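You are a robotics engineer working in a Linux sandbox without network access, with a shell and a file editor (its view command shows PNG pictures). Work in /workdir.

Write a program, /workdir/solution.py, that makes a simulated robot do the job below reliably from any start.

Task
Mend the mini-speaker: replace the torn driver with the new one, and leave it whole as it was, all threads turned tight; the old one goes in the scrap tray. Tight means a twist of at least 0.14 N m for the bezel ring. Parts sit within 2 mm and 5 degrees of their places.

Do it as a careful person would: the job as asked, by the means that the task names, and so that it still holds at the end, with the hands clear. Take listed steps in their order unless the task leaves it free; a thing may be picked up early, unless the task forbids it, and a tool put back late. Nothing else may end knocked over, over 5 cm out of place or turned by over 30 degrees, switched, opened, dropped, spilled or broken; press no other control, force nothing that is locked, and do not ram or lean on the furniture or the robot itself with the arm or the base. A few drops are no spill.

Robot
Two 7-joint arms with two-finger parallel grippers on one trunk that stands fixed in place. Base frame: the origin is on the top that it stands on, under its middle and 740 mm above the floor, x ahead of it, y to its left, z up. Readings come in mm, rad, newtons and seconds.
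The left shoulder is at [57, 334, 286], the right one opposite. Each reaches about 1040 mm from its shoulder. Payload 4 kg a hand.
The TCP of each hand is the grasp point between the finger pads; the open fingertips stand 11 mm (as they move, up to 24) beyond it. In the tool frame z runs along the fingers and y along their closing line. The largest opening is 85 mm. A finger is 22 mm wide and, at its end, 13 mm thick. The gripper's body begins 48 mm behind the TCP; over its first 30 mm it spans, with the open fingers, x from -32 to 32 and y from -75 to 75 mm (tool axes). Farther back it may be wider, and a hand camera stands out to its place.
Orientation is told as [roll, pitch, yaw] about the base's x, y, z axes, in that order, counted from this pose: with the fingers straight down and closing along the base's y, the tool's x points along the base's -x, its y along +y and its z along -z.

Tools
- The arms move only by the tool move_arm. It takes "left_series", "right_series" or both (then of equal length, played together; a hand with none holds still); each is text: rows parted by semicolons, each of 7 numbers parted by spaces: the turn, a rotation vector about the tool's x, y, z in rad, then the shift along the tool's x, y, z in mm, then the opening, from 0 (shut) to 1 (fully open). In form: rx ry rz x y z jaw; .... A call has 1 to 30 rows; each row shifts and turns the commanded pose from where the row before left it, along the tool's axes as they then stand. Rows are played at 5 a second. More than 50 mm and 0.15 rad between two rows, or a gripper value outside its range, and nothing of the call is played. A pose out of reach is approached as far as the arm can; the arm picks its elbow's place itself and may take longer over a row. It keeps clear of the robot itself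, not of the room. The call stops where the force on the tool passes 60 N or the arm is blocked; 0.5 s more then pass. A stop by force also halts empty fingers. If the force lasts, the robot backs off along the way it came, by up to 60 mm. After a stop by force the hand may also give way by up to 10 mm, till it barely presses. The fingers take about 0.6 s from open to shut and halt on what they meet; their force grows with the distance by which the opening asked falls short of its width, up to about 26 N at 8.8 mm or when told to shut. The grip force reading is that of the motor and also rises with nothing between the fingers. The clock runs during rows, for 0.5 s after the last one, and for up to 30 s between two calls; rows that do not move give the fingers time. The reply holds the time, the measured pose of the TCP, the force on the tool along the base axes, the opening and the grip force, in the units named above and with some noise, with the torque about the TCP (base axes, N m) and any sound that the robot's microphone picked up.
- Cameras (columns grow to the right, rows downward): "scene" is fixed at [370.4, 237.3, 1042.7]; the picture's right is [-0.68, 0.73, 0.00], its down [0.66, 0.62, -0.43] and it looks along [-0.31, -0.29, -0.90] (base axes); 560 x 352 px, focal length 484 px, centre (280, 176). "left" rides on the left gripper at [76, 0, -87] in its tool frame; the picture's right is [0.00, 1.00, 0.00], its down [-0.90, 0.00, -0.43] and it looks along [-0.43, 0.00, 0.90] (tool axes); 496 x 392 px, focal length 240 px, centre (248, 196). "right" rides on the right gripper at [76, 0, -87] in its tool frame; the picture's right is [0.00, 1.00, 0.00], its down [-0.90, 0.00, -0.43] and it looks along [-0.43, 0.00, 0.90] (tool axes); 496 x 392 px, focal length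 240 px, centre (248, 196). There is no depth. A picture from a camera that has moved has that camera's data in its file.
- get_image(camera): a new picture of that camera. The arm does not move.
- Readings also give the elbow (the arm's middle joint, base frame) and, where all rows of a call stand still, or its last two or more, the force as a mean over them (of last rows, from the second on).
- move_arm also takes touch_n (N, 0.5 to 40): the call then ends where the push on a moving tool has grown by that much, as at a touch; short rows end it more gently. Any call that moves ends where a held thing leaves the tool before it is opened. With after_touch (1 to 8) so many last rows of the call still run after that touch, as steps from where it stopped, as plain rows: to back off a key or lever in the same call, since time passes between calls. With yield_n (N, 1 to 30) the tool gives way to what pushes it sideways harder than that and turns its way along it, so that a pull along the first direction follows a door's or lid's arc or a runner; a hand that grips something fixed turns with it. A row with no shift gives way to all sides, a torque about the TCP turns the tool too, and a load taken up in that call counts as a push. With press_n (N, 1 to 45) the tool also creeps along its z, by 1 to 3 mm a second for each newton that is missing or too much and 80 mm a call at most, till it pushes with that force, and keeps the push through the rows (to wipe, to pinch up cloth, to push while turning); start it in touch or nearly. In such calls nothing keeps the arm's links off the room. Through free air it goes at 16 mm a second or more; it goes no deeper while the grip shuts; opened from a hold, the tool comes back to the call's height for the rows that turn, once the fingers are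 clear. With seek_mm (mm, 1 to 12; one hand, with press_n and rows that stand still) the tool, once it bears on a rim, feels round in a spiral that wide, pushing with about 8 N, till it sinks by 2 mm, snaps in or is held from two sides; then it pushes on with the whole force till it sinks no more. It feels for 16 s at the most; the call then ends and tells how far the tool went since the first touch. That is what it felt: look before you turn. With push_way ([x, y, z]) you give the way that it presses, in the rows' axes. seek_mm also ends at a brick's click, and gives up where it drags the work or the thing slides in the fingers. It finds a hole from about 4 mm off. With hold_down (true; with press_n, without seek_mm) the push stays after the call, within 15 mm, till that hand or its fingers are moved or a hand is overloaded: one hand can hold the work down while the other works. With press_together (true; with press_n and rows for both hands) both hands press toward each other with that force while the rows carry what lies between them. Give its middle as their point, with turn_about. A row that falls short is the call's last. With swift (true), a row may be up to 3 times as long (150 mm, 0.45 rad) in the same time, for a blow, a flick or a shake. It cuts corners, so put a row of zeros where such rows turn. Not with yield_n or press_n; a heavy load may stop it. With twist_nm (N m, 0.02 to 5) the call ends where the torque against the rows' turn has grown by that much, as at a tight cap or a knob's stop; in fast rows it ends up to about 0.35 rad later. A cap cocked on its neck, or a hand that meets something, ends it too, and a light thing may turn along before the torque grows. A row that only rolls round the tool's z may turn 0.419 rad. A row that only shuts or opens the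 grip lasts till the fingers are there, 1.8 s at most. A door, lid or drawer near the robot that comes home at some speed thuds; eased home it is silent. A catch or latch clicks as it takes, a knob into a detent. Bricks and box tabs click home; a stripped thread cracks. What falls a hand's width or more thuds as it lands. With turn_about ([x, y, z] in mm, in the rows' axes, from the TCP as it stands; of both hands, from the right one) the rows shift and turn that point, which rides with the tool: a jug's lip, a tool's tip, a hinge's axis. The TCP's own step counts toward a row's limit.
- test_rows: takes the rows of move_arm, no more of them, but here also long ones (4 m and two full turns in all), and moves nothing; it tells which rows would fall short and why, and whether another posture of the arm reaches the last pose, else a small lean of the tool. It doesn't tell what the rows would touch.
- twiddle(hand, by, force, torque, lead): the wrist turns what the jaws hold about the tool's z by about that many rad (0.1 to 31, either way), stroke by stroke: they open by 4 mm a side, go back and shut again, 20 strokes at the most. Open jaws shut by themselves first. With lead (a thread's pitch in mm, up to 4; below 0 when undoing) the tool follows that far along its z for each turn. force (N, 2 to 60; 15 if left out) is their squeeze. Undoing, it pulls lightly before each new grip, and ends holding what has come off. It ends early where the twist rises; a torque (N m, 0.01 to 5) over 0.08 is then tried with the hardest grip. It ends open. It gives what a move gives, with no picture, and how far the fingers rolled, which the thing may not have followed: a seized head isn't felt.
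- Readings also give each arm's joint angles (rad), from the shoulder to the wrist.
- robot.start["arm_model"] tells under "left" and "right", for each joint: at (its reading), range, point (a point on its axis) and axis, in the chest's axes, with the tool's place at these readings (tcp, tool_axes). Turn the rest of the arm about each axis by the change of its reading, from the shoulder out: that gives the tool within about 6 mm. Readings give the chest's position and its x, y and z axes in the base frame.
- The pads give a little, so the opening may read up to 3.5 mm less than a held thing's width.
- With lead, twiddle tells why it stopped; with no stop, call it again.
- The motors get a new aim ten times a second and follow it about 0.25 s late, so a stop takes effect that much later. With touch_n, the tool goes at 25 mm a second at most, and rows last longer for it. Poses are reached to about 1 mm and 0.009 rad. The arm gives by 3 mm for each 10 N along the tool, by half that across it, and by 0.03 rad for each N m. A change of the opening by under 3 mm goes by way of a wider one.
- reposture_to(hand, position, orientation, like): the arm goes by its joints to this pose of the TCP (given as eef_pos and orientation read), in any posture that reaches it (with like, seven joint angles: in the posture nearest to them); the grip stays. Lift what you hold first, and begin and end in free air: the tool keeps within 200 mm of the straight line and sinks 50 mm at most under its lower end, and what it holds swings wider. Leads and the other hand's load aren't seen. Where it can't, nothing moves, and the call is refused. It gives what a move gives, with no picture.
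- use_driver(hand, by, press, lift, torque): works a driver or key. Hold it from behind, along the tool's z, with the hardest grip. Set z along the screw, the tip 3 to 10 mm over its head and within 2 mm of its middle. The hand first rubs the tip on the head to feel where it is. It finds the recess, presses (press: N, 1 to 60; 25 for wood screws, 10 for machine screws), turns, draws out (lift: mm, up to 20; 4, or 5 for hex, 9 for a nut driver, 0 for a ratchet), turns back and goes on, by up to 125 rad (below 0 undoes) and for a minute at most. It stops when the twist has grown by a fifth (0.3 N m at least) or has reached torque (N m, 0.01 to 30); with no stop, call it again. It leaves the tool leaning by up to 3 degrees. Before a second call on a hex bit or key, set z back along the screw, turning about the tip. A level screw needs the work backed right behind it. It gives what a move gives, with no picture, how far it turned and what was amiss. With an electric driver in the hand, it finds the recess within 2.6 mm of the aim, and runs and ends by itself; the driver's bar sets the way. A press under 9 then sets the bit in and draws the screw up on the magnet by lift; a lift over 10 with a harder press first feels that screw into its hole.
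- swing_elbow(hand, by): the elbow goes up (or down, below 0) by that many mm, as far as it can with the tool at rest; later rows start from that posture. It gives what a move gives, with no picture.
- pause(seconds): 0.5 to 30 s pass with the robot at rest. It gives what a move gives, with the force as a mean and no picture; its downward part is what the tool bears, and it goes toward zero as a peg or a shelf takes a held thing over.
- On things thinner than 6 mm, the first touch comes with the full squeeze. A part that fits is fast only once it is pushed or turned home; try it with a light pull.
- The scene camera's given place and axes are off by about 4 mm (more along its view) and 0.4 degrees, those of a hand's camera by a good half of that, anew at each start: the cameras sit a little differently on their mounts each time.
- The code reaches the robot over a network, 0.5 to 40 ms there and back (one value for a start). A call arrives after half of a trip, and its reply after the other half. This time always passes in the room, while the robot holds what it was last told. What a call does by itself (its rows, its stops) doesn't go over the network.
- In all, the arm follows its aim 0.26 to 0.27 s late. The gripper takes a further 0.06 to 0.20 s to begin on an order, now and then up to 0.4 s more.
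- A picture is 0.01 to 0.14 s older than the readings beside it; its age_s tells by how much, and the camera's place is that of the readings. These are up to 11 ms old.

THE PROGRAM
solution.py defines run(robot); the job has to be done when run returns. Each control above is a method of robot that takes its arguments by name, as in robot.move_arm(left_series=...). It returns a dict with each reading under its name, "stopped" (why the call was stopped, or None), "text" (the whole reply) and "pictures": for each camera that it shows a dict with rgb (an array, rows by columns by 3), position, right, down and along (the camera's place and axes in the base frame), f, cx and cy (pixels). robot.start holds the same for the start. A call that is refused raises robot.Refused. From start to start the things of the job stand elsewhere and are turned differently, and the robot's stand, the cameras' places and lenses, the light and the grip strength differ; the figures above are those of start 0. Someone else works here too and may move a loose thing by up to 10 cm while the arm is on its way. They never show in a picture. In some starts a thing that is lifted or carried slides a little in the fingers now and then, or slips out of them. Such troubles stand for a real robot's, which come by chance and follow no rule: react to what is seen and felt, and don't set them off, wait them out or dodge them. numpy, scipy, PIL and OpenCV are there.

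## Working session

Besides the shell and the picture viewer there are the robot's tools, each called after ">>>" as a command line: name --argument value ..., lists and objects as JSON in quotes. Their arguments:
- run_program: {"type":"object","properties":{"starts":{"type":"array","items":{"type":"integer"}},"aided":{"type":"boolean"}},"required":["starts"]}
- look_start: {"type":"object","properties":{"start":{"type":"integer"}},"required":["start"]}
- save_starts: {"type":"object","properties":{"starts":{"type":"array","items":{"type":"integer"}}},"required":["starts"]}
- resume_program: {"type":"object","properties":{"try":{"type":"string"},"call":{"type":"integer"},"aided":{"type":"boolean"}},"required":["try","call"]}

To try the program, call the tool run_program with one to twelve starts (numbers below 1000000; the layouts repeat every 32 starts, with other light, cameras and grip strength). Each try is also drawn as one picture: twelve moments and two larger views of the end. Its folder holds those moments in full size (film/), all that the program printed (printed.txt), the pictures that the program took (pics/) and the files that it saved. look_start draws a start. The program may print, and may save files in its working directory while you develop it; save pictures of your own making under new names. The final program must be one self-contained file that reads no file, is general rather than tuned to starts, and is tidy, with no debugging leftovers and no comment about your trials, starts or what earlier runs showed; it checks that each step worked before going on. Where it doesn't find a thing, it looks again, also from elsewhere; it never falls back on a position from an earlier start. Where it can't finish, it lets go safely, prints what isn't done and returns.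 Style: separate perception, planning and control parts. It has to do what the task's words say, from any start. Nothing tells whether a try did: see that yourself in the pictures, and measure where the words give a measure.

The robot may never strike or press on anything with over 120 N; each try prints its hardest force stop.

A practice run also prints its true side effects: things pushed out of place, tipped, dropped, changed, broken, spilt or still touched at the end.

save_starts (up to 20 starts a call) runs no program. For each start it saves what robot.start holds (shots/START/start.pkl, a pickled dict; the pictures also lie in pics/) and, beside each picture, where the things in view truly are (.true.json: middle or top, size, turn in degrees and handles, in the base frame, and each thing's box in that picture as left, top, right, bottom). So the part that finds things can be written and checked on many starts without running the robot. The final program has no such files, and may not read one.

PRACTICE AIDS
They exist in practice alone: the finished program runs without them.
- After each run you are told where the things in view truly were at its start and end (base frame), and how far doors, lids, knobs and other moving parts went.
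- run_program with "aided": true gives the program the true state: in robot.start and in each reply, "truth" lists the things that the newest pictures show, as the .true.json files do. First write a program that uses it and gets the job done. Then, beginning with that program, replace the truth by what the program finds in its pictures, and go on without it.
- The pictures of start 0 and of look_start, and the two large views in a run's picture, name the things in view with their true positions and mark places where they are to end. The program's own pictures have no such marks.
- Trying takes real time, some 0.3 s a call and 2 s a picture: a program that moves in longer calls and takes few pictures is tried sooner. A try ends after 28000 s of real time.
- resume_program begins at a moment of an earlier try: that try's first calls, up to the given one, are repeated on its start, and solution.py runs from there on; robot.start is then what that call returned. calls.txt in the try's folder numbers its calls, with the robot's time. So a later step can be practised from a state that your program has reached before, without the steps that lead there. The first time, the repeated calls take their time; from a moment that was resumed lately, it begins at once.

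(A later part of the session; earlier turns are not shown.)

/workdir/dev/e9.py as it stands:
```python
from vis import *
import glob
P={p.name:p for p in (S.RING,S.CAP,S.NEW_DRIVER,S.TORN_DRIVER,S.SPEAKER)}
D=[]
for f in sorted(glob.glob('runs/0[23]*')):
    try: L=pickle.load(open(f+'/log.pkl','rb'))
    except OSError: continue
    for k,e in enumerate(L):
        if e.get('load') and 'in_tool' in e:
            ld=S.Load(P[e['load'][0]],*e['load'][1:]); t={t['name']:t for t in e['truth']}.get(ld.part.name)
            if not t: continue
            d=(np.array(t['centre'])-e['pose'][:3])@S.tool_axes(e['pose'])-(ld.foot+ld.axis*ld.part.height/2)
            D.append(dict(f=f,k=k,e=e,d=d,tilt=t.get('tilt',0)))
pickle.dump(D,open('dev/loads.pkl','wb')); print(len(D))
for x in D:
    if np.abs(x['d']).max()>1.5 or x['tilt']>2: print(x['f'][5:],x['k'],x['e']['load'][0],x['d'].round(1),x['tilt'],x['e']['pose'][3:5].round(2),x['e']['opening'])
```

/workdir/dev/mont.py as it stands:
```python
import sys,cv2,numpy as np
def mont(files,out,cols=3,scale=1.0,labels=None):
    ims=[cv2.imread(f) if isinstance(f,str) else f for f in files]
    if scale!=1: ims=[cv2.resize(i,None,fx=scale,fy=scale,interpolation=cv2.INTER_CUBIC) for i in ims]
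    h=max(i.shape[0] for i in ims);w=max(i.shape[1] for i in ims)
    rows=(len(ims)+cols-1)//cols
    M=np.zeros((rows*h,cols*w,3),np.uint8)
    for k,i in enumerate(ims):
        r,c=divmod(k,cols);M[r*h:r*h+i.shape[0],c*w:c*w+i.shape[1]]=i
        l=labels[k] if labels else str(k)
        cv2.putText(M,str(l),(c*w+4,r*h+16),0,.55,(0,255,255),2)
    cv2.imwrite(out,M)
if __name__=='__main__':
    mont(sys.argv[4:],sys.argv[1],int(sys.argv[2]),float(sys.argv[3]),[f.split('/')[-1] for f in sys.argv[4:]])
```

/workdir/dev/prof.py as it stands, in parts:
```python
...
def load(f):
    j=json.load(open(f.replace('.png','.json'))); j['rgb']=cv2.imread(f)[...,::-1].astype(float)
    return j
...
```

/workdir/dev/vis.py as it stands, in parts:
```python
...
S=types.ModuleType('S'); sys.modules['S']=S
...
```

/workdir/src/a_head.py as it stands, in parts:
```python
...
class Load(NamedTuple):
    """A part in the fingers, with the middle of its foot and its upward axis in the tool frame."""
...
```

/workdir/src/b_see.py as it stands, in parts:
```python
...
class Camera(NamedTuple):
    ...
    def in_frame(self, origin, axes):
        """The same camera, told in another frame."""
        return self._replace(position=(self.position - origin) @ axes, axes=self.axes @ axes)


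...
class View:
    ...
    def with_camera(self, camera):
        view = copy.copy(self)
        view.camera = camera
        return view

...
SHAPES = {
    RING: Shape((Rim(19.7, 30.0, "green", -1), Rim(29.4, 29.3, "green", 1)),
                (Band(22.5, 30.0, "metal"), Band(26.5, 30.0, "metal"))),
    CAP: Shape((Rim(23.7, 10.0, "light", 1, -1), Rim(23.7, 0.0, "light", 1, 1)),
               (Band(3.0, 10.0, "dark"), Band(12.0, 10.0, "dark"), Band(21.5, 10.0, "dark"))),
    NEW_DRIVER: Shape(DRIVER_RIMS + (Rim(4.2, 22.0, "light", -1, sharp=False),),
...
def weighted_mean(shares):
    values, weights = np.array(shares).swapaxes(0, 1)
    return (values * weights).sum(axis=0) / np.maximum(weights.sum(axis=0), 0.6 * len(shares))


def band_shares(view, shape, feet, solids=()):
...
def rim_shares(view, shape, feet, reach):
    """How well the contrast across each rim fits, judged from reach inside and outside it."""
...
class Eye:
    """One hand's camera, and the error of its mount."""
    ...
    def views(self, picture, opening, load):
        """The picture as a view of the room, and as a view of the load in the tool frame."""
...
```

```bash
cd /workdir; echo $PYTHONPATH; python3 dev/e9.py
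```

```text
126
021_start8 17 torn driver [0.4 0.1 0.2] 5 [0.08 0.  ] 46.9
021_start8 28 bezel ring [-0.3 -0.3 -0.7] 29 [-0.01  0.5 ] 58.7
021_start8 29 bezel ring [-0.6  0.2 -0.7] 28 [0.  0.5] 58.7
021_start8 30 bezel ring [-0.2  0.5 -0.2] 17 [-0.   0.3] 58.7
021_start8 31 bezel ring [-0.5 -0.1 -0.1] 23 [-0.   0.4] 58.7
026_start0 19 torn driver [ 0.5 -0.3  0.1] 13 [-0.23 -0.04] 46.8
026_start1 19 torn driver [0.1 0.5 0.1] 14 [0.24 0.03] 47.0
026_start3 17 torn driver [ 0.5 -0.3  5.5] 5 [ 0.09 -0.01] 46.4
026_start3 18 torn driver [0.4 0.1 5.9] 5 [0.08 0.01] 46.4
026_start8 17 torn driver [0.3 0.2 0.5] 5 [0.08 0.  ] 46.9
027_start0 19 torn driver [ 0.1 -0.2 -0.4] 13 [0.23 0.04] 46.9
027_start1 19 torn driver [-1.2 -0.4  0.2] 14 [0.24 0.02] 46.9
027_start2 19 torn driver [ 0.5 -0.4 -0.5] 5 [0.08 0.03] 46.9
027_start2 20 torn driver [ 0.1 -0.1 -0. ] 5 [0.07 0.04] 46.9
027_start2 26 mesh cap [ 0.6 -0.  -4.7] 0 [-0. -0.] 46.7
027_start2 27 mesh cap [ 0.3  0.3 -4.9] 0 [0. 0.] 46.7
027_start2 28 mesh cap [ 0.3  0.3 -5.4] 0 [-0.   -0.01] 46.7
027_start2 29 mesh cap [ 0.3  0.3 -5.3] 0 [-0.  0.] 46.7
027_start2 30 mesh cap [ 0.7  0.2 -5.5] 0 [0. 0.] 46.7
027_start2 31 mesh cap [-0.1 -0.4 -5.6] 0 [0. 0.] 46.7
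027_start2 32 mesh cap [-0.2  0.2 -5.7] 0 [-0.   -0.01] 46.7
027_start3 17 torn driver [-0.6 -0.5 -0.6] 4 [ 0.08 -0.01] 47.0
027_start3 18 torn driver [-0.4  0.  -0.1] 4 [ 0.08 -0.  ] 47.0
027_start3 21 new driver [-0.3 -0.1  7.6] 0 [ 0. -0.] 40.9
027_start3 22 new driver [ 0.  -0.1  7.9] 0 [ 0. -0.] 40.9
027_start3 23 new driver [-0.2  0.3  7.4] 0 [ 0. -0.] 40.9
027_start3 24 new driver [-0.3  0.1  7.5] 0 [0. 0.] 40.9
027_start3 25 new driver [0.1 0.1 8.1] 0 [0. 0.] 40.9
027_start3 26 new driver [-0.8  0.2  8. ] 0 [ 0. -0.] 40.6
027_start3 27 new driver [-0.5  0.   8.1] 0 [ 0. -0.] 40.6
027_start3 28 new driver [-0.1 -0.3  8. ] 0 [ 0. -0.] 40.3
027_start3 29 new driver [-0.1 -0.3  8.1] 0 [-0. -0.] 40.7
027_start3 30 new driver [0.2 0.4 7.9] 0 [ 0. -0.] 40.3
027_start3 31 new driver [ 0.  -0.2  7.6] 0 [ 0. -0.] 40.3
027_start3 32 new driver [-0.6 -0.1  7.9] 0 [ 0. -0.] 40.3
027_start3 33 new driver [ 0.4 -0.   7.7] 0 [ 0. -0.] 40.3
027_start5 17 torn driver [-0.4 -0.4 -0.4] 4 [0.08 0.  ] 46.4
027_start5 23 mesh cap [-0.7 -0.3 -4.1] 0 [0.   0.01] 47.1
027_start5 24 mesh cap [-0.8 -0.2 -3.3] 0 [0.   0.01] 47.1
027_start5 25 mesh cap [-0.8  0.4 -3.7] 0 [0. 0.] 47.1
027_start5 26 mesh cap [-1.3  0.4 -4.3] 0 [-0.  0.] 47.1
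027_start5 27 mesh cap [-0.4 -0.2 -3.7] 0 [-0.  0.] 47.1
027_start5 28 mesh cap [-1.1  0.5 -4.2] 0 [0. 0.] 47.1
027_start5 29 mesh cap [-0.1 -0.5 -4.1] 0 [0. 0.] 47.1
027_start5 30 mesh cap [-1.   0.1 -3.9] 0 [0. 0.] 47.1
027_start5 31 mesh cap [-0.8  0.1 -3.9] 1 [0.   0.01] 47.1
027_start5 32 mesh cap [-0.3  0.1 -4.4] 0 [-0.  0.] 47.1
027_start5 33 mesh cap [-1.1 -0.3 -4.4] 0 [0. 0.] 47.1
027_start6 19 torn driver [ 0.6  0.2 -0.4] 14 [ 0.22 -0.11] 46.7
027_start9 19 torn driver [ 0.4 -0.   0. ] 14 [-0.24 -0.01] 47.0
027_start9 20 torn driver [ 0.   0.4 -0.5] 14 [-0.24 -0.01] 47.0
030_start10 17 torn driver [-0.8 -0.2 -0.2] 14 [0.23 0.07] 46.9
030_start10 26 bezel ring [ 1.7 -0.3 -0.2] 0 [ 0. -0.] 58.9
030_start11 17 torn driver [-0.1  0.2 -0.4] 5 [-0.07 -0.05] 47.0
030_start9 19 torn driver [-0.4  0.4  0.3] 14 [-0.23 -0.  ] 46.8
030_start9 20 torn driver [ 0.2 -0.3  0.1] 14 [-0.24 -0.01] 46.8
032_start10 17 torn driver [-0.7 -0.2 -0.2] 14 [0.22 0.08] 46.8
032_start11 17 torn driver [ 0.4  0.2 -0.1] 5 [0.08 0.01] 47.0
032_start9 19 torn driver [-0.6  0.3  0.1] 14 [0.25 0.  ] 46.7
032_start9 20 torn driver [-0.8  0.3 -0.6] 14 [0.24 0.  ] 46.7
036_start22 19 bezel ring [-0.4  0.4  3.2] 1 [-0.   -0.01] 58.7
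```

```bash
cd /workdir; cat > dev/e10.py <<'EOF'
from vis import *
P={p.name:p for p in (S.RING,S.CAP,S.NEW_DRIVER,S.TORN_DRIVER,S.SPEAKER)}
D=pickle.load(open('dev/loads.pkl','rb')); out={}
for x in D:
    e=x['e']; ld=S.Load(P[e['load'][0]],*e['load'][1:])
    if ld.part is S.SPEAKER or ld.part is S.TORN_DRIVER: continue
    st=pickle.load(open('shots/%d/start.pkl'%(int(x['f'].split('start')[-1])%32),'rb'))
    eye=S.Eye(st,e['hand']); eye.in_tool=S.Camera(*e['in_tool']); eye.error=e['error']
    v,lv=eye.views(e['pic'],e['opening'],ld)
    tilt=np.arctan2(-ld.axis[0],-ld.axis[2]); fr=S.Rotation.from_rotvec([0,tilt,0]).as_matrix()@S.FINGERS_DOWN
    up=lv.with_camera(lv.camera.in_frame(ld.foot,fr)); dz=np.arange(-9,12.1,.5); feet=np.outer(-dz,[0,0,1.])
    sh=S.SHAPES[ld.part]
    sc=S.weighted_mean(S.rim_shares(up,sh,feet,1.0))+.5*S.weighted_mean(S.band_shares(up,sh,feet))
    k=sc.argmax(); out.setdefault(ld.part.name,[]).append('%s:%.1f/%.1f(%.2f,%.2f)'%(x['f'][5:].replace('_start','_'),dz[k],x['d'][2]+1.14*x['d'][0],sc[k],sc[np.abs(dz)<=1].max()))
for k,v in out.items(): print(k,' '.join(v))
EOF
python3 dev/e10.py
```

```text
new driver 021_8:0.5/-0.2(1.44,1.44) 027_0:-1.0/-1.3(1.34,1.34) 027_1:-0.5/-0.3(1.28,1.28) 027_2:-1.0/-0.5(1.39,1.39) 027_3:7.5/7.3(1.48,0.75) 027_3:7.5/7.9(1.48,0.78) 027_3:7.5/7.2(1.48,0.79) 027_3:7.5/7.2(1.48,0.78) 027_3:8.0/8.2(1.48,0.79) 027_3:8.0/7.1(1.49,0.78) 027_3:8.0/7.5(1.50,0.72) 027_3:7.5/7.9(1.48,0.75) 027_3:8.0/8.0(1.50,0.71) 027_3:8.0/8.1(1.48,0.72) 027_3:8.0/7.6(1.48,0.68) 027_3:8.0/7.2(1.48,0.69) 027_3:8.0/8.2(1.48,0.71) 027_5:-1.0/-0.2(1.36,1.36) 027_6:0.5/0.5(1.27,1.27) 027_7:0.0/0.5(1.45,1.45) 027_9:0.5/1.9(1.35,1.35) 030_10:0.0/-0.6(1.29,1.29) 030_11:-1.5/-0.8(1.43,1.39) 030_7:0.0/-0.2(1.45,1.45) 030_9:0.5/1.0(1.32,1.32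) 032_10:-0.5/-0.2(1.29,1.29) 032_11:0.0/0.7(1.44,1.44) 032_7:-0.5/0.1(1.44,1.44) 032_9:0.0/0.3(1.47,1.47)
mesh cap 021_8:1.0/-0.8(0.79,0.79) 027_0:-1.0/-0.8(1.15,1.15) 027_1:-1.0/0.3(1.11,1.11) 027_2:-4.5/-4.0(0.92,0.53) 027_2:-4.5/-4.6(0.86,0.48) 027_2:-3.5/-5.0(0.95,0.59) 027_2:-5.5/-5.0(1.48,0.70) 027_2:-4.5/-4.7(1.47,0.65) 027_2:-5.5/-5.7(1.49,0.66) 027_2:-5.5/-5.9(1.48,0.67) 027_5:-4.5/-4.9(0.70,0.65) 027_5:-2.0/-4.2(0.71,0.62) 027_5:-4.5/-4.6(0.78,0.56) 027_5:-3.0/-5.7(0.63,0.55) 027_5:-5.5/-4.2(0.78,0.69) 027_5:-3.0/-5.5(0.62,0.54) 027_5:-5.5/-4.2(0.80,0.66) 027_5:-9.0/-5.1(0.63,0.53) 027_5:-5.5/-4.8(0.72,0.66) 027_5:-2.0/-4.8(0.65,0.58) 027_5:-5.5/-5.7(0.76,0.57) 027_6:-0.5/0.4(0.92,0.92) 027_7:0.0/1.1(1.03,1.03) 027_9:1.5/-0.3(0.94,0.94) 030_10:0.5/0.3(1.08,1.08) 030_11:-1.0/-0.6(0.92,0.92) 030_7:0.5/0.7(1.04,1.04) 030_9:1.0/-0.5(0.95,0.95) 032_10:2.5/0.1(1.06,1.04) 032_11:-9.0/1.1(0.89,0.86) 032_7:0.0/0.5(0.96,0.96) 032_9:3.0/0.1(1.00,0.54)
bezel ring 021_8:-0.5/-1.3(1.28,1.28) 021_8:-1.0/-1.4(0.88,0.88) 021_8:0.5/-1.1(0.76,0.76) 021_8:-1.0/-1.4(0.86,0.86) 021_8:0.5/-0.5(0.89,0.89) 021_8:0.5/-0.7(0.87,0.87) 027_0:-2.0/-0.7(1.28,1.27) 027_1:-1.5/-0.3(1.24,1.21) 027_2:0.5/1.1(1.35,1.35) 027_5:-1.5/0.3(1.40,1.39) 027_6:1.5/1.5(1.08,1.08) 027_7:0.5/1.1(1.43,1.43) 027_9:1.0/-0.8(1.26,1.26) 030_10:4.0/1.7(1.30,0.95) 030_11:-0.5/-0.5(1.21,1.21) 030_7:-0.5/-0.4(1.47,1.47) 030_9:0.0/-0.2(1.24,1.24) 032_10:1.5/0.9(1.31,1.30) 032_11:-1.0/-0.1(1.50,1.50) 032_7:-0.5/0.0(1.50,1.50) 032_9:1.0/-0.4(1.44,1.44) 034_0:-0.5/-0.7(1.37,1.37) 034_10:0.0/-0.5(1.33,1.33) 034_11:0.0/-0.2(1.49,1.49) 034_7:0.0/0.8(1.37,1.37) 034_9:0.0/0.2(1.30,1.30) 035_0:-1.5/-1.5(1.39,1.38) 035_10:0.0/-0.7(1.33,1.33) 035_11:-1.0/0.5(1.50,1.50) 035_12:1.5/1.9(1.29,1.28) 035_13:2.0/0.5(1.45,1.45) 035_7:0.5/1.1(1.45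,1.45) 036_15:0.0/-0.5(1.39,1.39) 036_16:0.5/-0.3(1.38,1.38) 036_17:-2.5/-0.3(0.91,0.82) 036_19:0.5/1.0(1.35,1.35) 036_22:3.0/2.8(1.36,1.29)
```

```bash
cd /workdir; for p in speaker "bezel ring" "mesh cap" "new driver"; do echo -n "$p: "; grep -h "picked $p" runs/0[23]*/notes.txt | awk '{printf "%s ", $NF}'; echo; done; sed -n 1,3p runs/036_start22/trace.txt | cut -c1-300; grep -h "left the tool" runs/03*/trace.txt | cut -c1-260 | head -5; grep -c "left the tool" runs/03*/trace.txt | tr '\n' ' '; grep -hi -E "thud|click|crack|sound" runs/0*/trace.txt | cut -c1-50,150-330 | head
```

```text
speaker: 2.10 3.00 2.50 3.30 3.00 2.40 2.70 1.60 2.90 2.30 2.00 2.10 1.60 2.00 
bezel ring: 0.70 0.60 0.80 0.50 -0.10 -0.10 0.90 -0.00 0.80 1.30 0.20 -0.00 -0.30 -0.50 0.50 -0.10 -0.10 -0.40 -0.80 1.10 0.10 0.40 0.30 0.90 0.30 1.20 0.20 0.70 0.10 1.10 0.20 0.60 -0.10 -0.50 0.80 0.60 0.50 0.70 -0.20 0.30 0.20 0.10 0.50 0.40 0.80 0.70 -0.20 1.30 0.80 0.40 0.50 1.20 1.50 -0.10 0.40 1.30 0.60 0.80 0.60 0.80 0.30 -0.70 -0.20 0.50 0.60 -0.60 1.00 0.70 
mesh cap: -0.20 -0.80 -0.00 -0.20 0.80 0.50 0.70 0.60 -0.60 -1.00 0.40 -0.30 -0.20 1.30 0.10 -0.10 0.50 -1.00 1.00 -0.60 0.30 -0.40 -0.30 0.40 0.10 0.10 -0.70 0.50 -0.20 -0.80 0.40 0.30 -0.30 0.40 0.60 -0.00 -0.10 -0.60 -0.80 1.00 -0.60 -0.50 -0.00 
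new driver: 1.80 0.40 0.90 -4.60 0.50 1.50 0.70 0.10 0.30 0.90 1.50 -0.20 0.40 0.70 0.30 -0.10 
3.0 l [420.0, 300.6, 420.9] [-0.005, 0.0, 1.569] F [-0.8, -0.4, 0.1] M 0.0 w 84.9 el 705 q [-0.3  0.1 -0.5  1.4  0.1  1.7  1.4] {}  
4.6 r [249.7, -108.4, 315.8] [0.007, 0.499, -0.302] F [-0.4, 0.3, 0.1] M -0.01 w 84.9 el 697 q [ 0.3  0.2 -0.2  1.7 -0.3  1.6  2.4] {}  
5.3 r [249.5, -108.5, 315.8] [0.006, 0.501, -0.302] F [0.3, 0.3, 0.0] M 0.01 w 84.9 el 698 q [ 0.3  0.2 -0.2  1.7 -0.3  1.6  2.4] {}  
65.2 l [28.9, -160.3, 98.1] [-0.002, 0.0, -2.971] F [0.7, 0.2, 0.6] M 0.0 w 59.7 el 605 q [ 2.   0.7  0.5  1.7 -0.4  0.9 -1.4] {} stopped in row 4 (left hand): the held thing left the tool; the commanded pose i 
87.6 l [26.2, -163.2, 99.7] [-0.005, 0.0, -2.972] F [-0.3, -1.0, 0.2] M -0.01 w 48.6 el 604 q [ 2.   0.7  0.5  1.6 -0.4  0.9 -1.5] {} stopped in row 5 (left hand): the held thing left the tool; the commanded pose i 
110.3 l [26.6, -163.8, 101.0] [-0.005, 0.0, -2.965] F [-0.5, -0.5, 0.0] M -0.02 w 48.9 el 607 q [ 1.9  0.7  0.5  1.6 -0.4  0.9 -1.5] {} stopped in row 5 (left hand): the held thing left the tool; the commanded pose i 
129.9 l [25.1, -163.8, 100.3] [0.002, 0.0, 0.672] F [-0.7, 0.1, 0.9] M -0.01 w 48.8 el 615 q [ 1.5  0.7 -0.2  1.6  0.2  0.9  0.7] {} stopped in row 4 (left hand): the held thing left the tool; the commanded pose i 
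346.4 l [25.8, -164.7, 100.2] [-0.003, 0.007, -1.044] F [0.3, -0.4, -0.7] M 0.01 w 49.2 el 568 q [ 1.2  0.8 -0.8  1.6  0.7  1.   2. ] {} stopped in row 4 (left hand): the held thing left the tool; the commanded pose i 
runs/030_start10/trace.txt:8 runs/030_start11/trace.txt:3 runs/030_start7/trace.txt:3 runs/030_start9/trace.txt:2 runs/031_start10/trace.txt:1 runs/031_start7/trace.txt:1 runs/032_start10/trace.txt:6 runs/032_start11/trace.txt:4 runs/032_start7/trace.txt:3 runs/032_start9/trace.txt:2 runs/033_start10/trace.txt:8 runs/033_start11/trace.txt:7 runs/033_start7/trace.txt:2 runs/034_start0/trace.txt:8 runs/034_start10/trace.txt:8 runs/034_start11/trace.txt:6 runs/034_start7/trace.txt:4 runs/034_start9/trace.txt:3 runs/035_start0/trace.txt:9 runs/035_start10/trace.txt:9 runs/035_start11/trace.txt:3 runs/035_start12/trace.txt:9 runs/035_start13/trace.txt:5 runs/035_start7/trace.txt:3 runs/036_start15/trace.txt:7 runs/036_start16/trace.txt:9 runs/036_start17/trace.txt:3 runs/036_start19/trace.txt:9 runs/036_start22/trace.txt:8 
```

```bash
cd /workdir; grep -h " ring \[" runs/030_start7/notes.txt runs/035_start1[0-3]/notes.txt | cut -c1-70 | head -40; grep -h "set down" runs/03*/notes.txt | awk '{print $4,$5,$6,$7}' | sort | awk '{a[$1" "$2]=a[$1" "$2]" "$3} END{for(k in a) print k,a[k]}'
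```

```text
  54.9 ring [133.53 -14.23   0.13] 75.45 4.36 15.10
  80.8 ring [133.97 -14.83   0.97] 76.75 4.36 12.30
 103.1 ring [134.18 -15.82   2.12] 77.75 4.36 12.50
 125.6 ring [134.35 -15.67   3.11] 78.65 4.36 15.60
 306.9 load bezel ring [ 0.31 -0.   27.4 ] [ 1.26 -0.23 26.69] [ 0.  0
 318.2 seat bezel ring [-0.1 -0.1  0.2] 0.10
 338.8 ring [134.89 -18.51   2.83] 78.75 4.36 14.20
 363.9 ring [135.68 -20.23   1.84] 77.75 4.36 14.20
 384.6 ring [135.96 -21.06   0.7 ] 76.55 4.36 12.40
 404.0 ring [137.08 -22.53   0.04] 75.85 4.36 14.30
 419.8 ring [136.96 -23.28  -0.17] 75.75 4.36 12.10
 435.1 ring [137.18 -23.79  -0.12] 75.75 4.36 12.30
 448.4 ring [137.21 -24.22  -0.35] 75.65 4.36 14.10
 464.0 ring [137.49 -24.52  -0.17] 75.55 4.36 13.10
 478.6 ring [137.4  -24.63   0.12] 75.65 4.36 13.70
 494.9 ring [137.24 -24.63  -0.12] 75.45 4.36 14.60
 512.7 ring [135.44 -19.45  -0.22] 75.45 4.36 14.60
  51.9 ring [  28.13 -160.08    0.21] 75.55 4.36 13.40
  83.0 ring [  27.16 -162.23    1.2 ] 76.55 4.36 13.50
 106.5 ring [  27.03 -162.78    2.37] 77.45 4.36 13.30
 129.0 ring [  26.31 -163.17    3.28] 78.45 4.36 12.40
 176.7 load bezel ring [-0.1 -0.  27.5] [ 1.12 -0.24 26.62] [-0. -0. -
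 188.6 seat bezel ring [-0.39 -0.28  0.1 ] -0.20
 209.7 ring [  26.38 -163.33    3.19] 78.55 4.36 12.40
 230.6 ring [  25.29 -161.79    2.58] 78.55 4.36 13.40
 254.2 ring [  25.2  -162.49    1.91] 77.45 4.36 13.20
 277.5 ring [  25.01 -163.11    0.99] 76.45 4.36 13.70
 295.4 ring [  25.16 -163.38    0.33] 76.05 4.36 12.20
  53.3 ring [ 120.6  -102.41    0.18] 75.55 4.36 13.70
  81.1 ring [ 121.34 -104.37    1.08] 76.65 4.36 14.20
 104.2 ring [ 121.34 -104.7     2.  ] 77.75 4.36 12.80
 127.1 ring [ 121.41 -105.3     2.83] 78.85 4.36 12.80
 175.8 load bezel ring [-0.07  0.   27.9 ] [ 0.85  0.05 27.38] [-0. -0
 193.5 seat bezel ring [-0.2  -0.77  0.2 ] 0.20
 211.2 ring [ 121.17 -106.89    2.95] 78.75 4.36 12.80
 235.7 ring [ 122.04 -115.27    3.2 ] 78.65 4.36 14.20
 257.2 ring [ 122.33 -115.75    2.15] 77.65 4.36 13.90
 278.9 ring [ 122.27 -116.17    1.16] 76.45 4.36 13.60
 296.8 ring [ 122.47 -116.6     0.72] 76.05 4.36 13.60
  54.0 ring [ 87.69 -93.7    0.19] 75.55 4.36 13.30
bezel ring  -0.00 -0.00 -0.00 -0.00 -0.10 -0.10 -0.10 -0.10 -0.10 -0.10 -0.10 -0.20 -0.20 -0.30 0.00 0.10 0.10 0.10 0.10 0.10 0.10 0.10 0.30 0.30
torn driver  -0.45 -0.56 -1.06 -1.13 -1.43 -1.50 0.20 0.30
mesh cap  -0.00 -0.00 -0.00 -0.10 -0.10 -0.60 -0.90 0.00 0.10 0.10 0.10 0.10 0.30 0.40 0.40
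```

```bash
cd /workdir; wc -l src/*.py dev/hooks.py; cat dev/build.sh; cat src/a_head.py
```

```text
  193 src/a_head.py
  538 src/b_see.py
  254 src/c_plan.py
  161 src/d_arm.py
  423 src/e_job.py
   64 dev/hooks.py
 1633 total
cd /workdir; cat src/[a-e]_*.py dev/hooks.py > solution.py; python3 -m py_compile solution.py
"""Mend the mini-speaker: swap its torn driver for the new one.

The ring is unscrewed, ring and mesh cap are laid aside, the torn driver goes
into the scrap tray, the new one takes its place, and cap and ring go back on.
To turn the ring, the fingertips press on its top face: the press lets the
table hold the body, so that no hand comes near the speaker's buttons.

Units are mm, rad, N and N m, in the robot's base frame, where the table top is
z = 0. A pose is the vector [x, y, z, roll, pitch, yaw] of the TCP. Its yaw is
not wrapped, so it also tells how far the wrist is wound up.
"""
import copy
import itertools
import math
from contextlib import suppress
from functools import partial
from typing import NamedTuple

import cv2
import numpy as np
from scipy import ndimage
from scipy.spatial.transform import Rotation


class Trouble(Exception):
    """The job cannot go on."""


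class Setback(Trouble):
    """A step failed in a way that another try can mend."""


# =============================================================================
# What is known beforehand: the parts and the robot
# =============================================================================

class Part(NamedTuple):
    name: str
    radius: float
    height: float
    seat: float     # height of its foot on the speaker
    tips: float     # height over its foot down to which the fingertips reach in a grip
    lead_in: float  # how far over its seat its foot can first meet the speaker


RING = Part("bezel ring", 29.5, 30.0, 49.0, 8.0, 24.0)
CAP = Part("mesh cap", 24.0, 10.0, 63.0, 2.5, 4.0)
NEW_DRIVER = Part("new driver", 23.5, 27.0, 39.0, 17.2, 15.0)
TORN_DRIVER = Part("torn driver", 23.5, 27.0, 39.0, 17.2, 15.0)
SPEAKER = Part("speaker", 29.5, 76.0, 0.0, 55.0, 0.0)

SHOULDER_HEIGHT = 46.0   # of the speaker's body; the tight ring rests on it
NECK_HEIGHT = 54.0
THREAD_PITCH = 1.5
THREAD_LENGTH = 14.2     # rad from tight to free
TRAY = "scrap tray"
TRAY_WALL = 7.0
TRAY_SIZE = (130.0, 100.0)
TRAY_HEIGHT = 28.0
TRAY_FLOOR = 4.0

FULL_OPENING = 85.0
WRIST_LENGTH = 310.0
FINGERS_DOWN = np.diag([-1.0, 1.0, -1.0])


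def tip_length(opening):
    """How far the fingertips stand beyond the TCP at this opening."""
    return float(np.interp(opening, [0, 47, 59, 75, 85], [23.8, 21.3, 19.2, 14.8, 10.7]))


def pose_at(xy, z, yaw, roll=0.0, pitch=0.0):
    return np.array([xy[0], xy[1], z, roll, pitch, yaw], float)


def tool_axes(poses):
    """The tool's axes as matrix columns, for one pose or an array of poses."""
    return Rotation.from_euler("xyz", np.asarray(poses)[..., 3:]).as_matrix() @ FINGERS_DOWN


def raised(pose, by):
    return pose + np.array([0, 0, by, 0, 0, 0], float)


def at_height(pose, z):
    return raised(pose, z - pose[2])


def wrapped(angle):
    return (angle + math.pi) % (2 * math.pi) - math.pi


def distance(a, b):
    """Distance between two places, seen from above."""
    return math.hypot(a[0] - b[0], a[1] - b[1])


class Cylinder(NamedTuple):
    """An upright cylinder that stands on the table."""
    centre: np.ndarray
    radius: float
    top: float

    def gap(self, points):
        across = np.hypot(points[..., 0] - self.centre[0], points[..., 1] - self.centre[1])
        return corner_gap(across - self.radius, points[..., 2] - self.top)

    def top_rim(self):
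        return np.array([[self.centre[0] + self.radius * math.cos(angle),
                          self.centre[1] + self.radius * math.sin(angle), self.top]
                         for angle in np.arange(20) * math.pi / 10])


class Block(NamedTuple):
    """A box that stands on the table, turned about the vertical."""
    centre: np.ndarray
    size: tuple
    turn: float
    top: float

    def inset(self, points):
        """How far the points lie inside the outline, seen from above."""
        dx, dy = points[..., 0] - self.centre[0], points[..., 1] - self.centre[1]
        cos, sin = math.cos(self.turn), math.sin(self.turn)
        return -corner_gap(np.abs(cos * dx + sin * dy) - self.size[0] / 2,
                           np.abs(cos * dy - sin * dx) - self.size[1] / 2)

    def gap(self, points):
        return corner_gap(-self.inset(points), points[..., 2] - self.top)


class Tray(Block):
    """An open box: only its walls are in the way."""

    def gap(self, points):
        beside = np.abs(self.inset(points) - TRAY_WALL / 2) - TRAY_WALL / 2
        return corner_gap(beside, points[..., 2] - self.top)


class Rod(NamedTuple):
    foot: np.ndarray
    head: np.ndarray
    radius: float

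    def gap(self, points):
        axis = self.head - self.foot
        along = np.clip((points - self.foot) @ axis / (axis @ axis), 0, 1)
        return np.linalg.norm(points - self.foot - along[..., None] * axis, axis=-1) - self.radius


def corner_gap(a, b):
    """Signed distance to a square corner, from the distances to its two faces."""
    return np.hypot(np.maximum(a, 0), np.maximum(b, 0)) + np.minimum(np.maximum(a, b), 0)


# The robot's camera mast and the feet of its arms stand among the parts.
ROBOT_BODY = (
    Cylinder(np.zeros(2), 50.0, 50.0),
    Block(np.array([-21.0, 0.0]), (188.0, 54.0), 0.0, 112.0),
    Rod(np.array([0.0, 0.0, 110.0]), np.array([-180.0, 0.0, 810.0]), 23.0),
    Cylinder(np.array([57.0, 334.0]), 62.0, 380.0),
    Cylinder(np.array([57.0, -334.0]), 62.0, 380.0),
)


def hand_boxes(opening):
    """Boxes (x, y and z ranges in the tool frame) that enclose fingers, hand and cameras."""
    tip, half = tip_length(opening), opening / 2
    fingers = [((-11.5, 11.5), (half, half + 13), (tip - 38, tip)),
               ((-19.5, 19.5), (half - 2, half + 24), (tip - 52, tip - 38)),
               ((-19.5, 19.5), (0, half + 33), (-78, tip - 52))]
    mirrored = [(x, (-y[1], -y[0]), z) for x, y, z in fingers]
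    return fingers + mirrored + [((-32, 32), (-40, 40), (-100, -48)),
                                 ((32, 98), (-17, 17), (-114, -70)),
                                 ((-64, 40), (-34, 34), (-145, -98)),
                                 ((-42, 80), (-47, 47), (-185, -135)),
                                 ((-42, 42), (-42, 42), (-350, -185))]


class Load(NamedTuple):
    """A part in the fingers, with the middle of its foot and its upward axis in the tool frame."""
    part: Part
    foot: np.ndarray
    axis: np.ndarray
    width: float

    def rims(self, heights, count=16):
        """Points around the part at these heights over its foot, in the tool frame."""
        across = np.cross([0.0, 1.0, 0.0], self.axis)
        across /= np.linalg.norm(across)
        angles = np.linspace(0, 2 * math.pi, count, endpoint=False)[:, None]
        rim = np.cos(angles) * across + np.sin(angles) * np.cross(self.axis, across)
        return np.vstack([self.foot + h * self.axis + self.part.radius * rim for h in heights])
```

```bash
cd /workdir; cat src/e_job.py
```

```text
class Worker:
    """Looks, picks and places with one hand, while the other waits out of the way."""

    HOVER = 50.0   # how far over a part the hand stops to look at it

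    def __init__(self, robot):
        readings = Readings(robot)
        self.arms = {hand: Arm(readings, hand) for hand in ("left", "right")}
        self.eyes = {hand: Eye(robot.start, hand) for hand in self.arms}
        self.world = World()
        self.load = self.view = self.load_view = None
        self.take(max(self.arms.values(), key=lambda arm: arm.reach.side * arm.pose[1]))

    # ----- choosing the hand

    def take(self, arm):
        self.arm, self.eye = arm, self.eyes[arm.hand]
        self.other = next(other for other in self.arms.values() if other is not arm)
        self.planner = Planner(arm.reach, self.world)
        self.world.idle_arm = self.other.solids()

    def change_hands(self):
        side = self.arm.reach.side
        self.go(pose_at((420.0, 300.0 * side), 420.0, side * math.pi / 2))
        self.take(self.other)

    def ease(self, arm, things):
        """How much reach the arm has to spare for all these things.

        Over the speaker the hand must be upright; elsewhere it may lean to reach farther in."""
        spares = []
        for thing in things:
            place = self.world.tray.centre if thing is TRAY else self.world.places[thing]
            spare = arm.reach.spare(pose_at(place, 40.0, 0.0))
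            spares.append(spare + {SPEAKER: 0.0, TRAY: 125.0}.get(thing, 60.0))
        return min(spares)

    def choose_hand(self, *things, enough=0.0):
        """Changes hands if only the other reaches these things; tells whether one does."""
        self.find(*things)
        own, other = self.ease(self.arm, things), self.ease(self.other, things)
        if own < enough and other > max(own, 0.0):
            self.change_hands()
        return max(own, other) > 0

    # ----- moving and looking

    def go(self, goal, ignore=()):
        arm = self.arm
        points = hand_points(arm.opening, self.load)
        for pose in self.planner.route(arm.pose, goal, points, ignore):
            arm.travel(pose, 30.0 if self.load else 40.0)
            self.check_grip()
        if arm.read("elbow")[2] < 430:
            arm.readings.call("swing_elbow", hand=arm.hand, by=120)

    def check_grip(self):
        if self.load and self.arm.opening < self.load.width - 12:
            part, self.load = self.load.part, None
            self.world.places[part] = None
            raise Setback(f"the {part.name} slipped from the fingers")

    def look(self):
        """Takes a picture, corrects the world by it and returns the things that it shows."""
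        self.arm.rest()
        self.check_grip()
        self.view, self.load_view = self.eye.views(self.arm.picture(), self.arm.opening, self.load)
        return self.world.update(self.view, self.eye.calibrated)

    def lookouts(self):
        """Poses from which the table can be overlooked, the nearer side first."""
        side = math.copysign(1.0, self.arm.pose[1])
        yaw = 0.3 * self.arm.reach.side
        return [pose_at((x, side * y), z, yaw, pitch=pitch) for x, y, z, pitch in
                ((250, 110, 315, 0.5), (250, -110, 315, 0.5), (330, 0, 320, 0.3),
                 (170, 0, 260, 0.4))]

    def missing(self, things):
        places = {**self.world.places, TRAY: self.world.tray}
        return [thing for thing in things if thing in places and places[thing] is None]

    def find(self, *things):
        """Looks for things from one lookout after the other, until their places are known."""
        for lookout in self.lookouts():
            if not self.missing(things):
                return
            with suppress(Setback):
                self.go(lookout)
            self.look()
        for thing in self.missing(things):
            raise Setback(f"the {getattr(thing, 'name', thing)} was not found")

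    def survey(self):
        self.change_hands()
        for lookout in self.lookouts()[:2]:
            self.go(lookout)
            self.look()

    def calibrate(self, part):
        """Looks at a part from several sides and heights to learn how the camera is mounted."""
        if self.eye.calibrated:
            return
        sightings = []
        for rise, share in ((115, 0.0), (115, 1.0), (45, 1.0), (45, 0.5), (45, 0.0)):
            self.find(part)
            foot = self.world.places[part]
            poses = np.array([pose_at(foot, self.world.height_of(part) + rise, yaw)
                              for yaw in self.arm.reach.yaws(foot)])
            poses = poses[self.planner.room(poses, hand_points(self.arm.opening)) > 6]
            if len(poses):
                self.go(poses[round(share * (len(poses) - 1))])
                if part in self.look():
                    sightings.append((self.view, self.world.places[part]))
        if len(sightings) < 3 or not self.eye.calibrate(sightings, self.world.shape_of(part), 0.0,
                                                        self.world.solids([part])):
            raise Setback("the hand's camera could not be calibrated")
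        self.look()

    def hover_over(self, thing, plan):
        """Goes to the pose that plan gives for the thing's place, until it is seen to be there."""
        for _ in range(4):
            self.find(thing)
            place = self.world.places[thing]
            self.go(plan(place))
            if thing not in self.look():
                self.world.places[thing] = None
            elif distance(self.world.places[thing], place) < 6:
                return self.world.places[thing]
        raise Setback(f"the {thing.name} could not be seen from close by")

    # ----- picking

    def pick(self, part):
        """Grips a part, on the speaker or where it stands, and lifts it clear."""
        arm, world = self.arm, self.world
        seated = part in world.stack
        holder = SPEAKER if seated else part
        leans = (0.0,) if holder is SPEAKER else (0.0, 0.17, -0.17, 0.34, -0.34)
        self.calibrate(holder)

        def foot_at(place):
            return np.append(place[:2], part.seat if holder is SPEAKER else place[2])

        def grip_at(place):
            return self.planner.grip_pose(part, foot_at(place), arm.pose[5], [holder], leans)

        arm.set_jaw(grip_opening(part))
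        place = self.hover_over(holder, lambda place: raised(grip_at(place), self.HOVER))
        grip = grip_at(place)
        self.go(raised(grip, self.HOVER))
        if arm.move(raised(grip, 3.0), touch_n=5) or arm.home_in(grip):
            raise Setback(f"the fingers met something beside the {part.name}")
        arm.set_jaw(0.0)
        if abs(arm.opening - 2 * part.radius) > 3.5:
            arm.set_jaw(grip_opening(part))
            raise Setback(f"the fingers did not close on the {part.name}")
        axes = tool_axes(arm.pose)
        foot = (foot_at(place) - arm.pose[:3]) @ axes
        self.load = Load(part, foot * [1, 0, 1], axes[2] * [1, 0, 1], arm.opening)
        if seated:
            world.stack.remove(part)
        else:
            del world.places[part]
        arm.ease_up(grip, 6.0)
        note("picked", part.name, arm.opening, "weight", arm.weight())
        if seated:
            arm.ease_up(grip, part.lead_in - 2)
        self.check_grip()

    # ----- placing

    def let_go(self):
        """Opens the fingers around the load; returns where its foot then is."""
        arm, load = self.arm, self.load
        arm.set_jaw(release_opening(load.part))
        self.load = None
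        return arm.pose[:3] + tool_axes(arm.pose) @ load.foot

    def draw_off(self, part, pose):
        """Draws the open fingers up from a part, and looks at it."""
        self.arm.ease_up(pose, part.height - part.tips + 2)
        self.arm.travel(raised(pose, self.HOVER))
        return self.look()

    def set_down(self, pose):
        """Lowers the load until it stands, about at this pose, and lets go of it."""
        arm, part = self.arm, self.load.part
        self.go(raised(pose, 12.0))
        touched = arm.feel_down(pose, pose[2] - 5.0, step=4.0)
        self.check_grip()
        note("set down", part.name, arm.pose[2] - pose[2], touched)
        self.world.places[part] = self.let_go()
        if part not in self.draw_off(part, pose):
            self.world.places[part] = None

    def lay_aside(self, also_for=None):
        self.set_down(self.planner.aside_pose(self.load, self.arm.pose, self.arm.pose[5], also_for))

    def lay_in_tray(self):
        world = self.world
        for _ in range(4):
            self.find(TRAY)
            before = world.tray
            pose = self.planner.scrap_pose(self.load, self.arm.pose[5])
            self.go(raised(pose, 75.0))
            if TRAY not in self.look():
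                world.tray = None
            elif distance(world.tray.centre, before.centre) < 8:
                self.set_down(pose)
                return
        raise Setback("the tray could not be seen from close by")

    def seat(self):
        """Lowers the load into its seat on the speaker."""
        arm, world, part = self.arm, self.world, self.load.part

        def pose_over(place):
            foot = np.append(place[:2], part.seat)
            return self.planner.seating_pose(self.load, foot, arm.pose[5])

        rise = 75.0 if part is RING else 55.0
        place = self.hover_over(SPEAKER, lambda place: raised(pose_over(place), rise))
        load, quality = measure_load(self.load_view, self.load)
        note("load", part.name, self.load.foot, load.foot, self.load.axis, load.axis, quality)
        pose = pose_over(place)
        self.go(raised(pose, part.lead_in + 14), [SPEAKER])
        arm.feel_down(pose, pose[2] + part.lead_in + 2)
        arm.home_in(raised(pose, part.lead_in + 2))
        touched = arm.feel_down(pose, pose[2] - 7.0)
        note("seat", part.name, arm.pose[:3] - pose[:3], arm.push)
        self.check_grip()
        if not touched or arm.pose[2] > pose[2] + (1.8 if part is CAP else 9):
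            arm.ease_up(pose, pose[2] + part.lead_in + 4 - arm.pose[2])
            raise Setback(f"the {part.name} does not go into its seat")
        self.let_go()
        world.stack.append(part)
        self.draw_off(part, pose)
        self.find(SPEAKER)
        note("seated", world.seated(self.view, part))

    def make_room(self):
        """Moves the speaker a little, if the hand has too little room there to turn its ring."""
        arm, world = self.arm, self.world
        self.find(SPEAKER)
        place = self.planner.roomier_place(world.places[SPEAKER] * [1, 1, 0])
        note("hand", arm.hand, "mount", self.eye.error, "shift to", place)
        if place is not None:
            self.pick(SPEAKER)
            poses = self.planner.setting_poses(self.load, place)
            pose = poses[np.abs(poses[:, 5] - arm.pose[5]).argmin()]
            arm.travel(raised(pose, 5.0), 10.0)
            arm.feel_down(pose, pose[2] - 3.0)
            self.check_grip()
            world.places[SPEAKER] = self.let_go() * [1, 1, 0]
            self.draw_off(SPEAKER, pose)

    def recover(self):
        """After a setback: frees the hand from where it is, and takes a fresh look."""
        arm = self.arm
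        with suppress(Setback):
            self.check_grip()
        arm.travel(at_height(arm.pose, max(arm.pose[2] + 10.0, 150.0)), 15.0)
        if not self.load:
            arm.set_jaw(FULL_OPENING)
        self.look()

    # ----- turning the ring

    def touch_ring(self, sense):
        """Sets the fingertips on the ring for a stroke (sense 1 unscrews, -1 screws down).

        Returns the height of the ring's top and the turn that there is room for."""
        self.choose_hand(SPEAKER)
        self.calibrate(SPEAKER)
        arm, tips = self.arm, tip_length(TURNING_OPENING)

        def stroke_start(place):
            low, high = self.planner.turning_range(place)
            return pose_at(place, SPEAKER.height + tips + 18.0, low if sense > 0 else high)

        if arm.jaw != TURNING_OPENING:
            arm.set_jaw(TURNING_OPENING)
        place = self.hover_over(SPEAKER, stroke_start)
        room = np.ptp(self.planner.turning_range(place))
        if room < 0.3:
            raise Setback("the hand has no room to turn the ring")
        line = at_height(stroke_start(place), SPEAKER.height + place[2] + tips)
        self.go(raised(line, 15.0), [SPEAKER])
        if not (arm.feel_down(line, line[2] + 4.0, 6.0) or arm.home_in(raised(line, 3.5))
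                or arm.feel_down(line, line[2] - 6.0)):
            raise Setback("the fingertips do not find the ring")
        arm.press(LIGHT_PRESS)
        note("ring", place, arm.pose[2] - tips, room, arm.push)
        return arm.pose[2] - tips, room


LIGHT_PRESS = 14.0
FIRM_PRESS = 33.0
SNUG_TWIST = 0.09
TIGHT_TWIST = 0.22


class Repair:
    """The steps of the job, in their order."""

    MOST_SETBACKS = 6

    def __init__(self, robot):
        self.worker = Worker(robot)
        self.world = self.worker.world
        self.prepared = self.loose = self.tight = False
        self.tight_height = None
        self.unscrewed_by = 0.0

    def open_steps(self):
        """What is still to do, judged from how things now stand."""
        worker, world = self.worker, self.world
        held = worker.load and worker.load.part
        closed = TORN_DRIVER in world.stack
        steps = [
            (not self.prepared, "find the parts", self.prepare),
            (not self.loose, "unscrew the bezel ring", self.unscrew),
            *[(closed and (part in world.stack or part is held), f"take off the {part.name}",
               partial(self.bring, part, None)) for part in (RING, CAP)],
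            (NEW_DRIVER not in world.stack and not world.in_tray(TORN_DRIVER),
             "scrap the torn driver", partial(self.bring, TORN_DRIVER, TRAY)),
            *[(closed or part not in world.stack, f"fit the {part.name}",
               partial(self.bring, part, SPEAKER)) for part in (NEW_DRIVER, CAP, RING)],
            (not self.tight, "screw the bezel ring tight", self.screw_tight)]
        return [(name, step) for is_open, name, step in steps if is_open]

    def work(self):
        setbacks = 0
        while self.open_steps():
            name, step = self.open_steps()[0]
            try:
                step()
                note("done", name)
            except Setback:
                setbacks += 1
                if setbacks > self.MOST_SETBACKS:
                    raise
                self.worker.recover()

    def prepare(self):
        worker = self.worker
        if not self.world.tray:
            worker.survey()
        worker.choose_hand(SPEAKER, NEW_DRIVER, TRAY, enough=25.0)
        worker.calibrate(SPEAKER)
        worker.make_room()
        self.prepared = True

    def bring(self, part, target):
        """Carries a part to the speaker or the tray, or with no target lays it aside."""
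        worker = self.worker
        if not worker.load:
            worker.find(part)
            source = SPEAKER if part in self.world.stack else part
            if not worker.choose_hand(source, target or source):
                worker.choose_hand(source)
                worker.pick(part)
                worker.lay_aside(also_for=worker.other.reach)
                return
            worker.pick(part)
        {None: worker.lay_aside, TRAY: worker.lay_in_tray, SPEAKER: worker.seat}[target]()

    def unscrew(self):
        worker = self.worker
        for _ in range(30):
            height, room = worker.touch_ring(1)
            arm = worker.arm
            self.tight_height = self.tight_height or height
            if height < self.tight_height + 0.3:
                arm.press(FIRM_PRESS)
                self.unscrewed_by = arm.turn(min(room, 0.8), 0.14)
                room -= self.unscrewed_by
                arm.press(LIGHT_PRESS)
            self.unscrewed_by += arm.turn(min(room, THREAD_LENGTH + 0.6 - self.unscrewed_by), 0.2)
            note("turned", self.unscrewed_by, arm.pose[2] - tip_length(TURNING_OPENING), arm.read("moment"))
            arm.lift_off()
            if self.unscrewed_by > THREAD_LENGTH + 0.4:
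                self.loose = True
                return
        raise Trouble("the ring does not come loose")

    def screw_tight(self):
        worker, snug, firm_stops = self.worker, False, 0
        for _ in range(14):
            height, room = worker.touch_ring(-1)
            arm = worker.arm
            if snug:
                arm.press(FIRM_PRESS)
                turned = arm.turn(-min(room, 1.0), 0.04, TIGHT_TWIST)
            else:
                turned = arm.turn(-room, 0.2, SNUG_TWIST)
            note("turned", turned, arm.resisted, arm.read("moment"), height - self.tight_height)
            firm_stops += snug and arm.resisted
            snug = snug or arm.resisted
            arm.lift_off()
            if firm_stops == 2:
                self.tight = True
                return
        raise Trouble("the ring does not get tight")

    def withdraw(self):
        worker = self.worker
        if worker.load:
            worker.lay_aside()
        worker.go(at_height(worker.arm.pose, max(worker.arm.pose[2], 200.0)))
        worker.look()


def run(robot):
    repair = Repair(robot)
    try:
        repair.work()
    except (Trouble, robot.Refused) as trouble:
        undone = "; ".join(name for name, _ in repair.open_steps())
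        print(f"Stopped: {trouble}. Not done: {undone}.")
    repair.withdraw()
```

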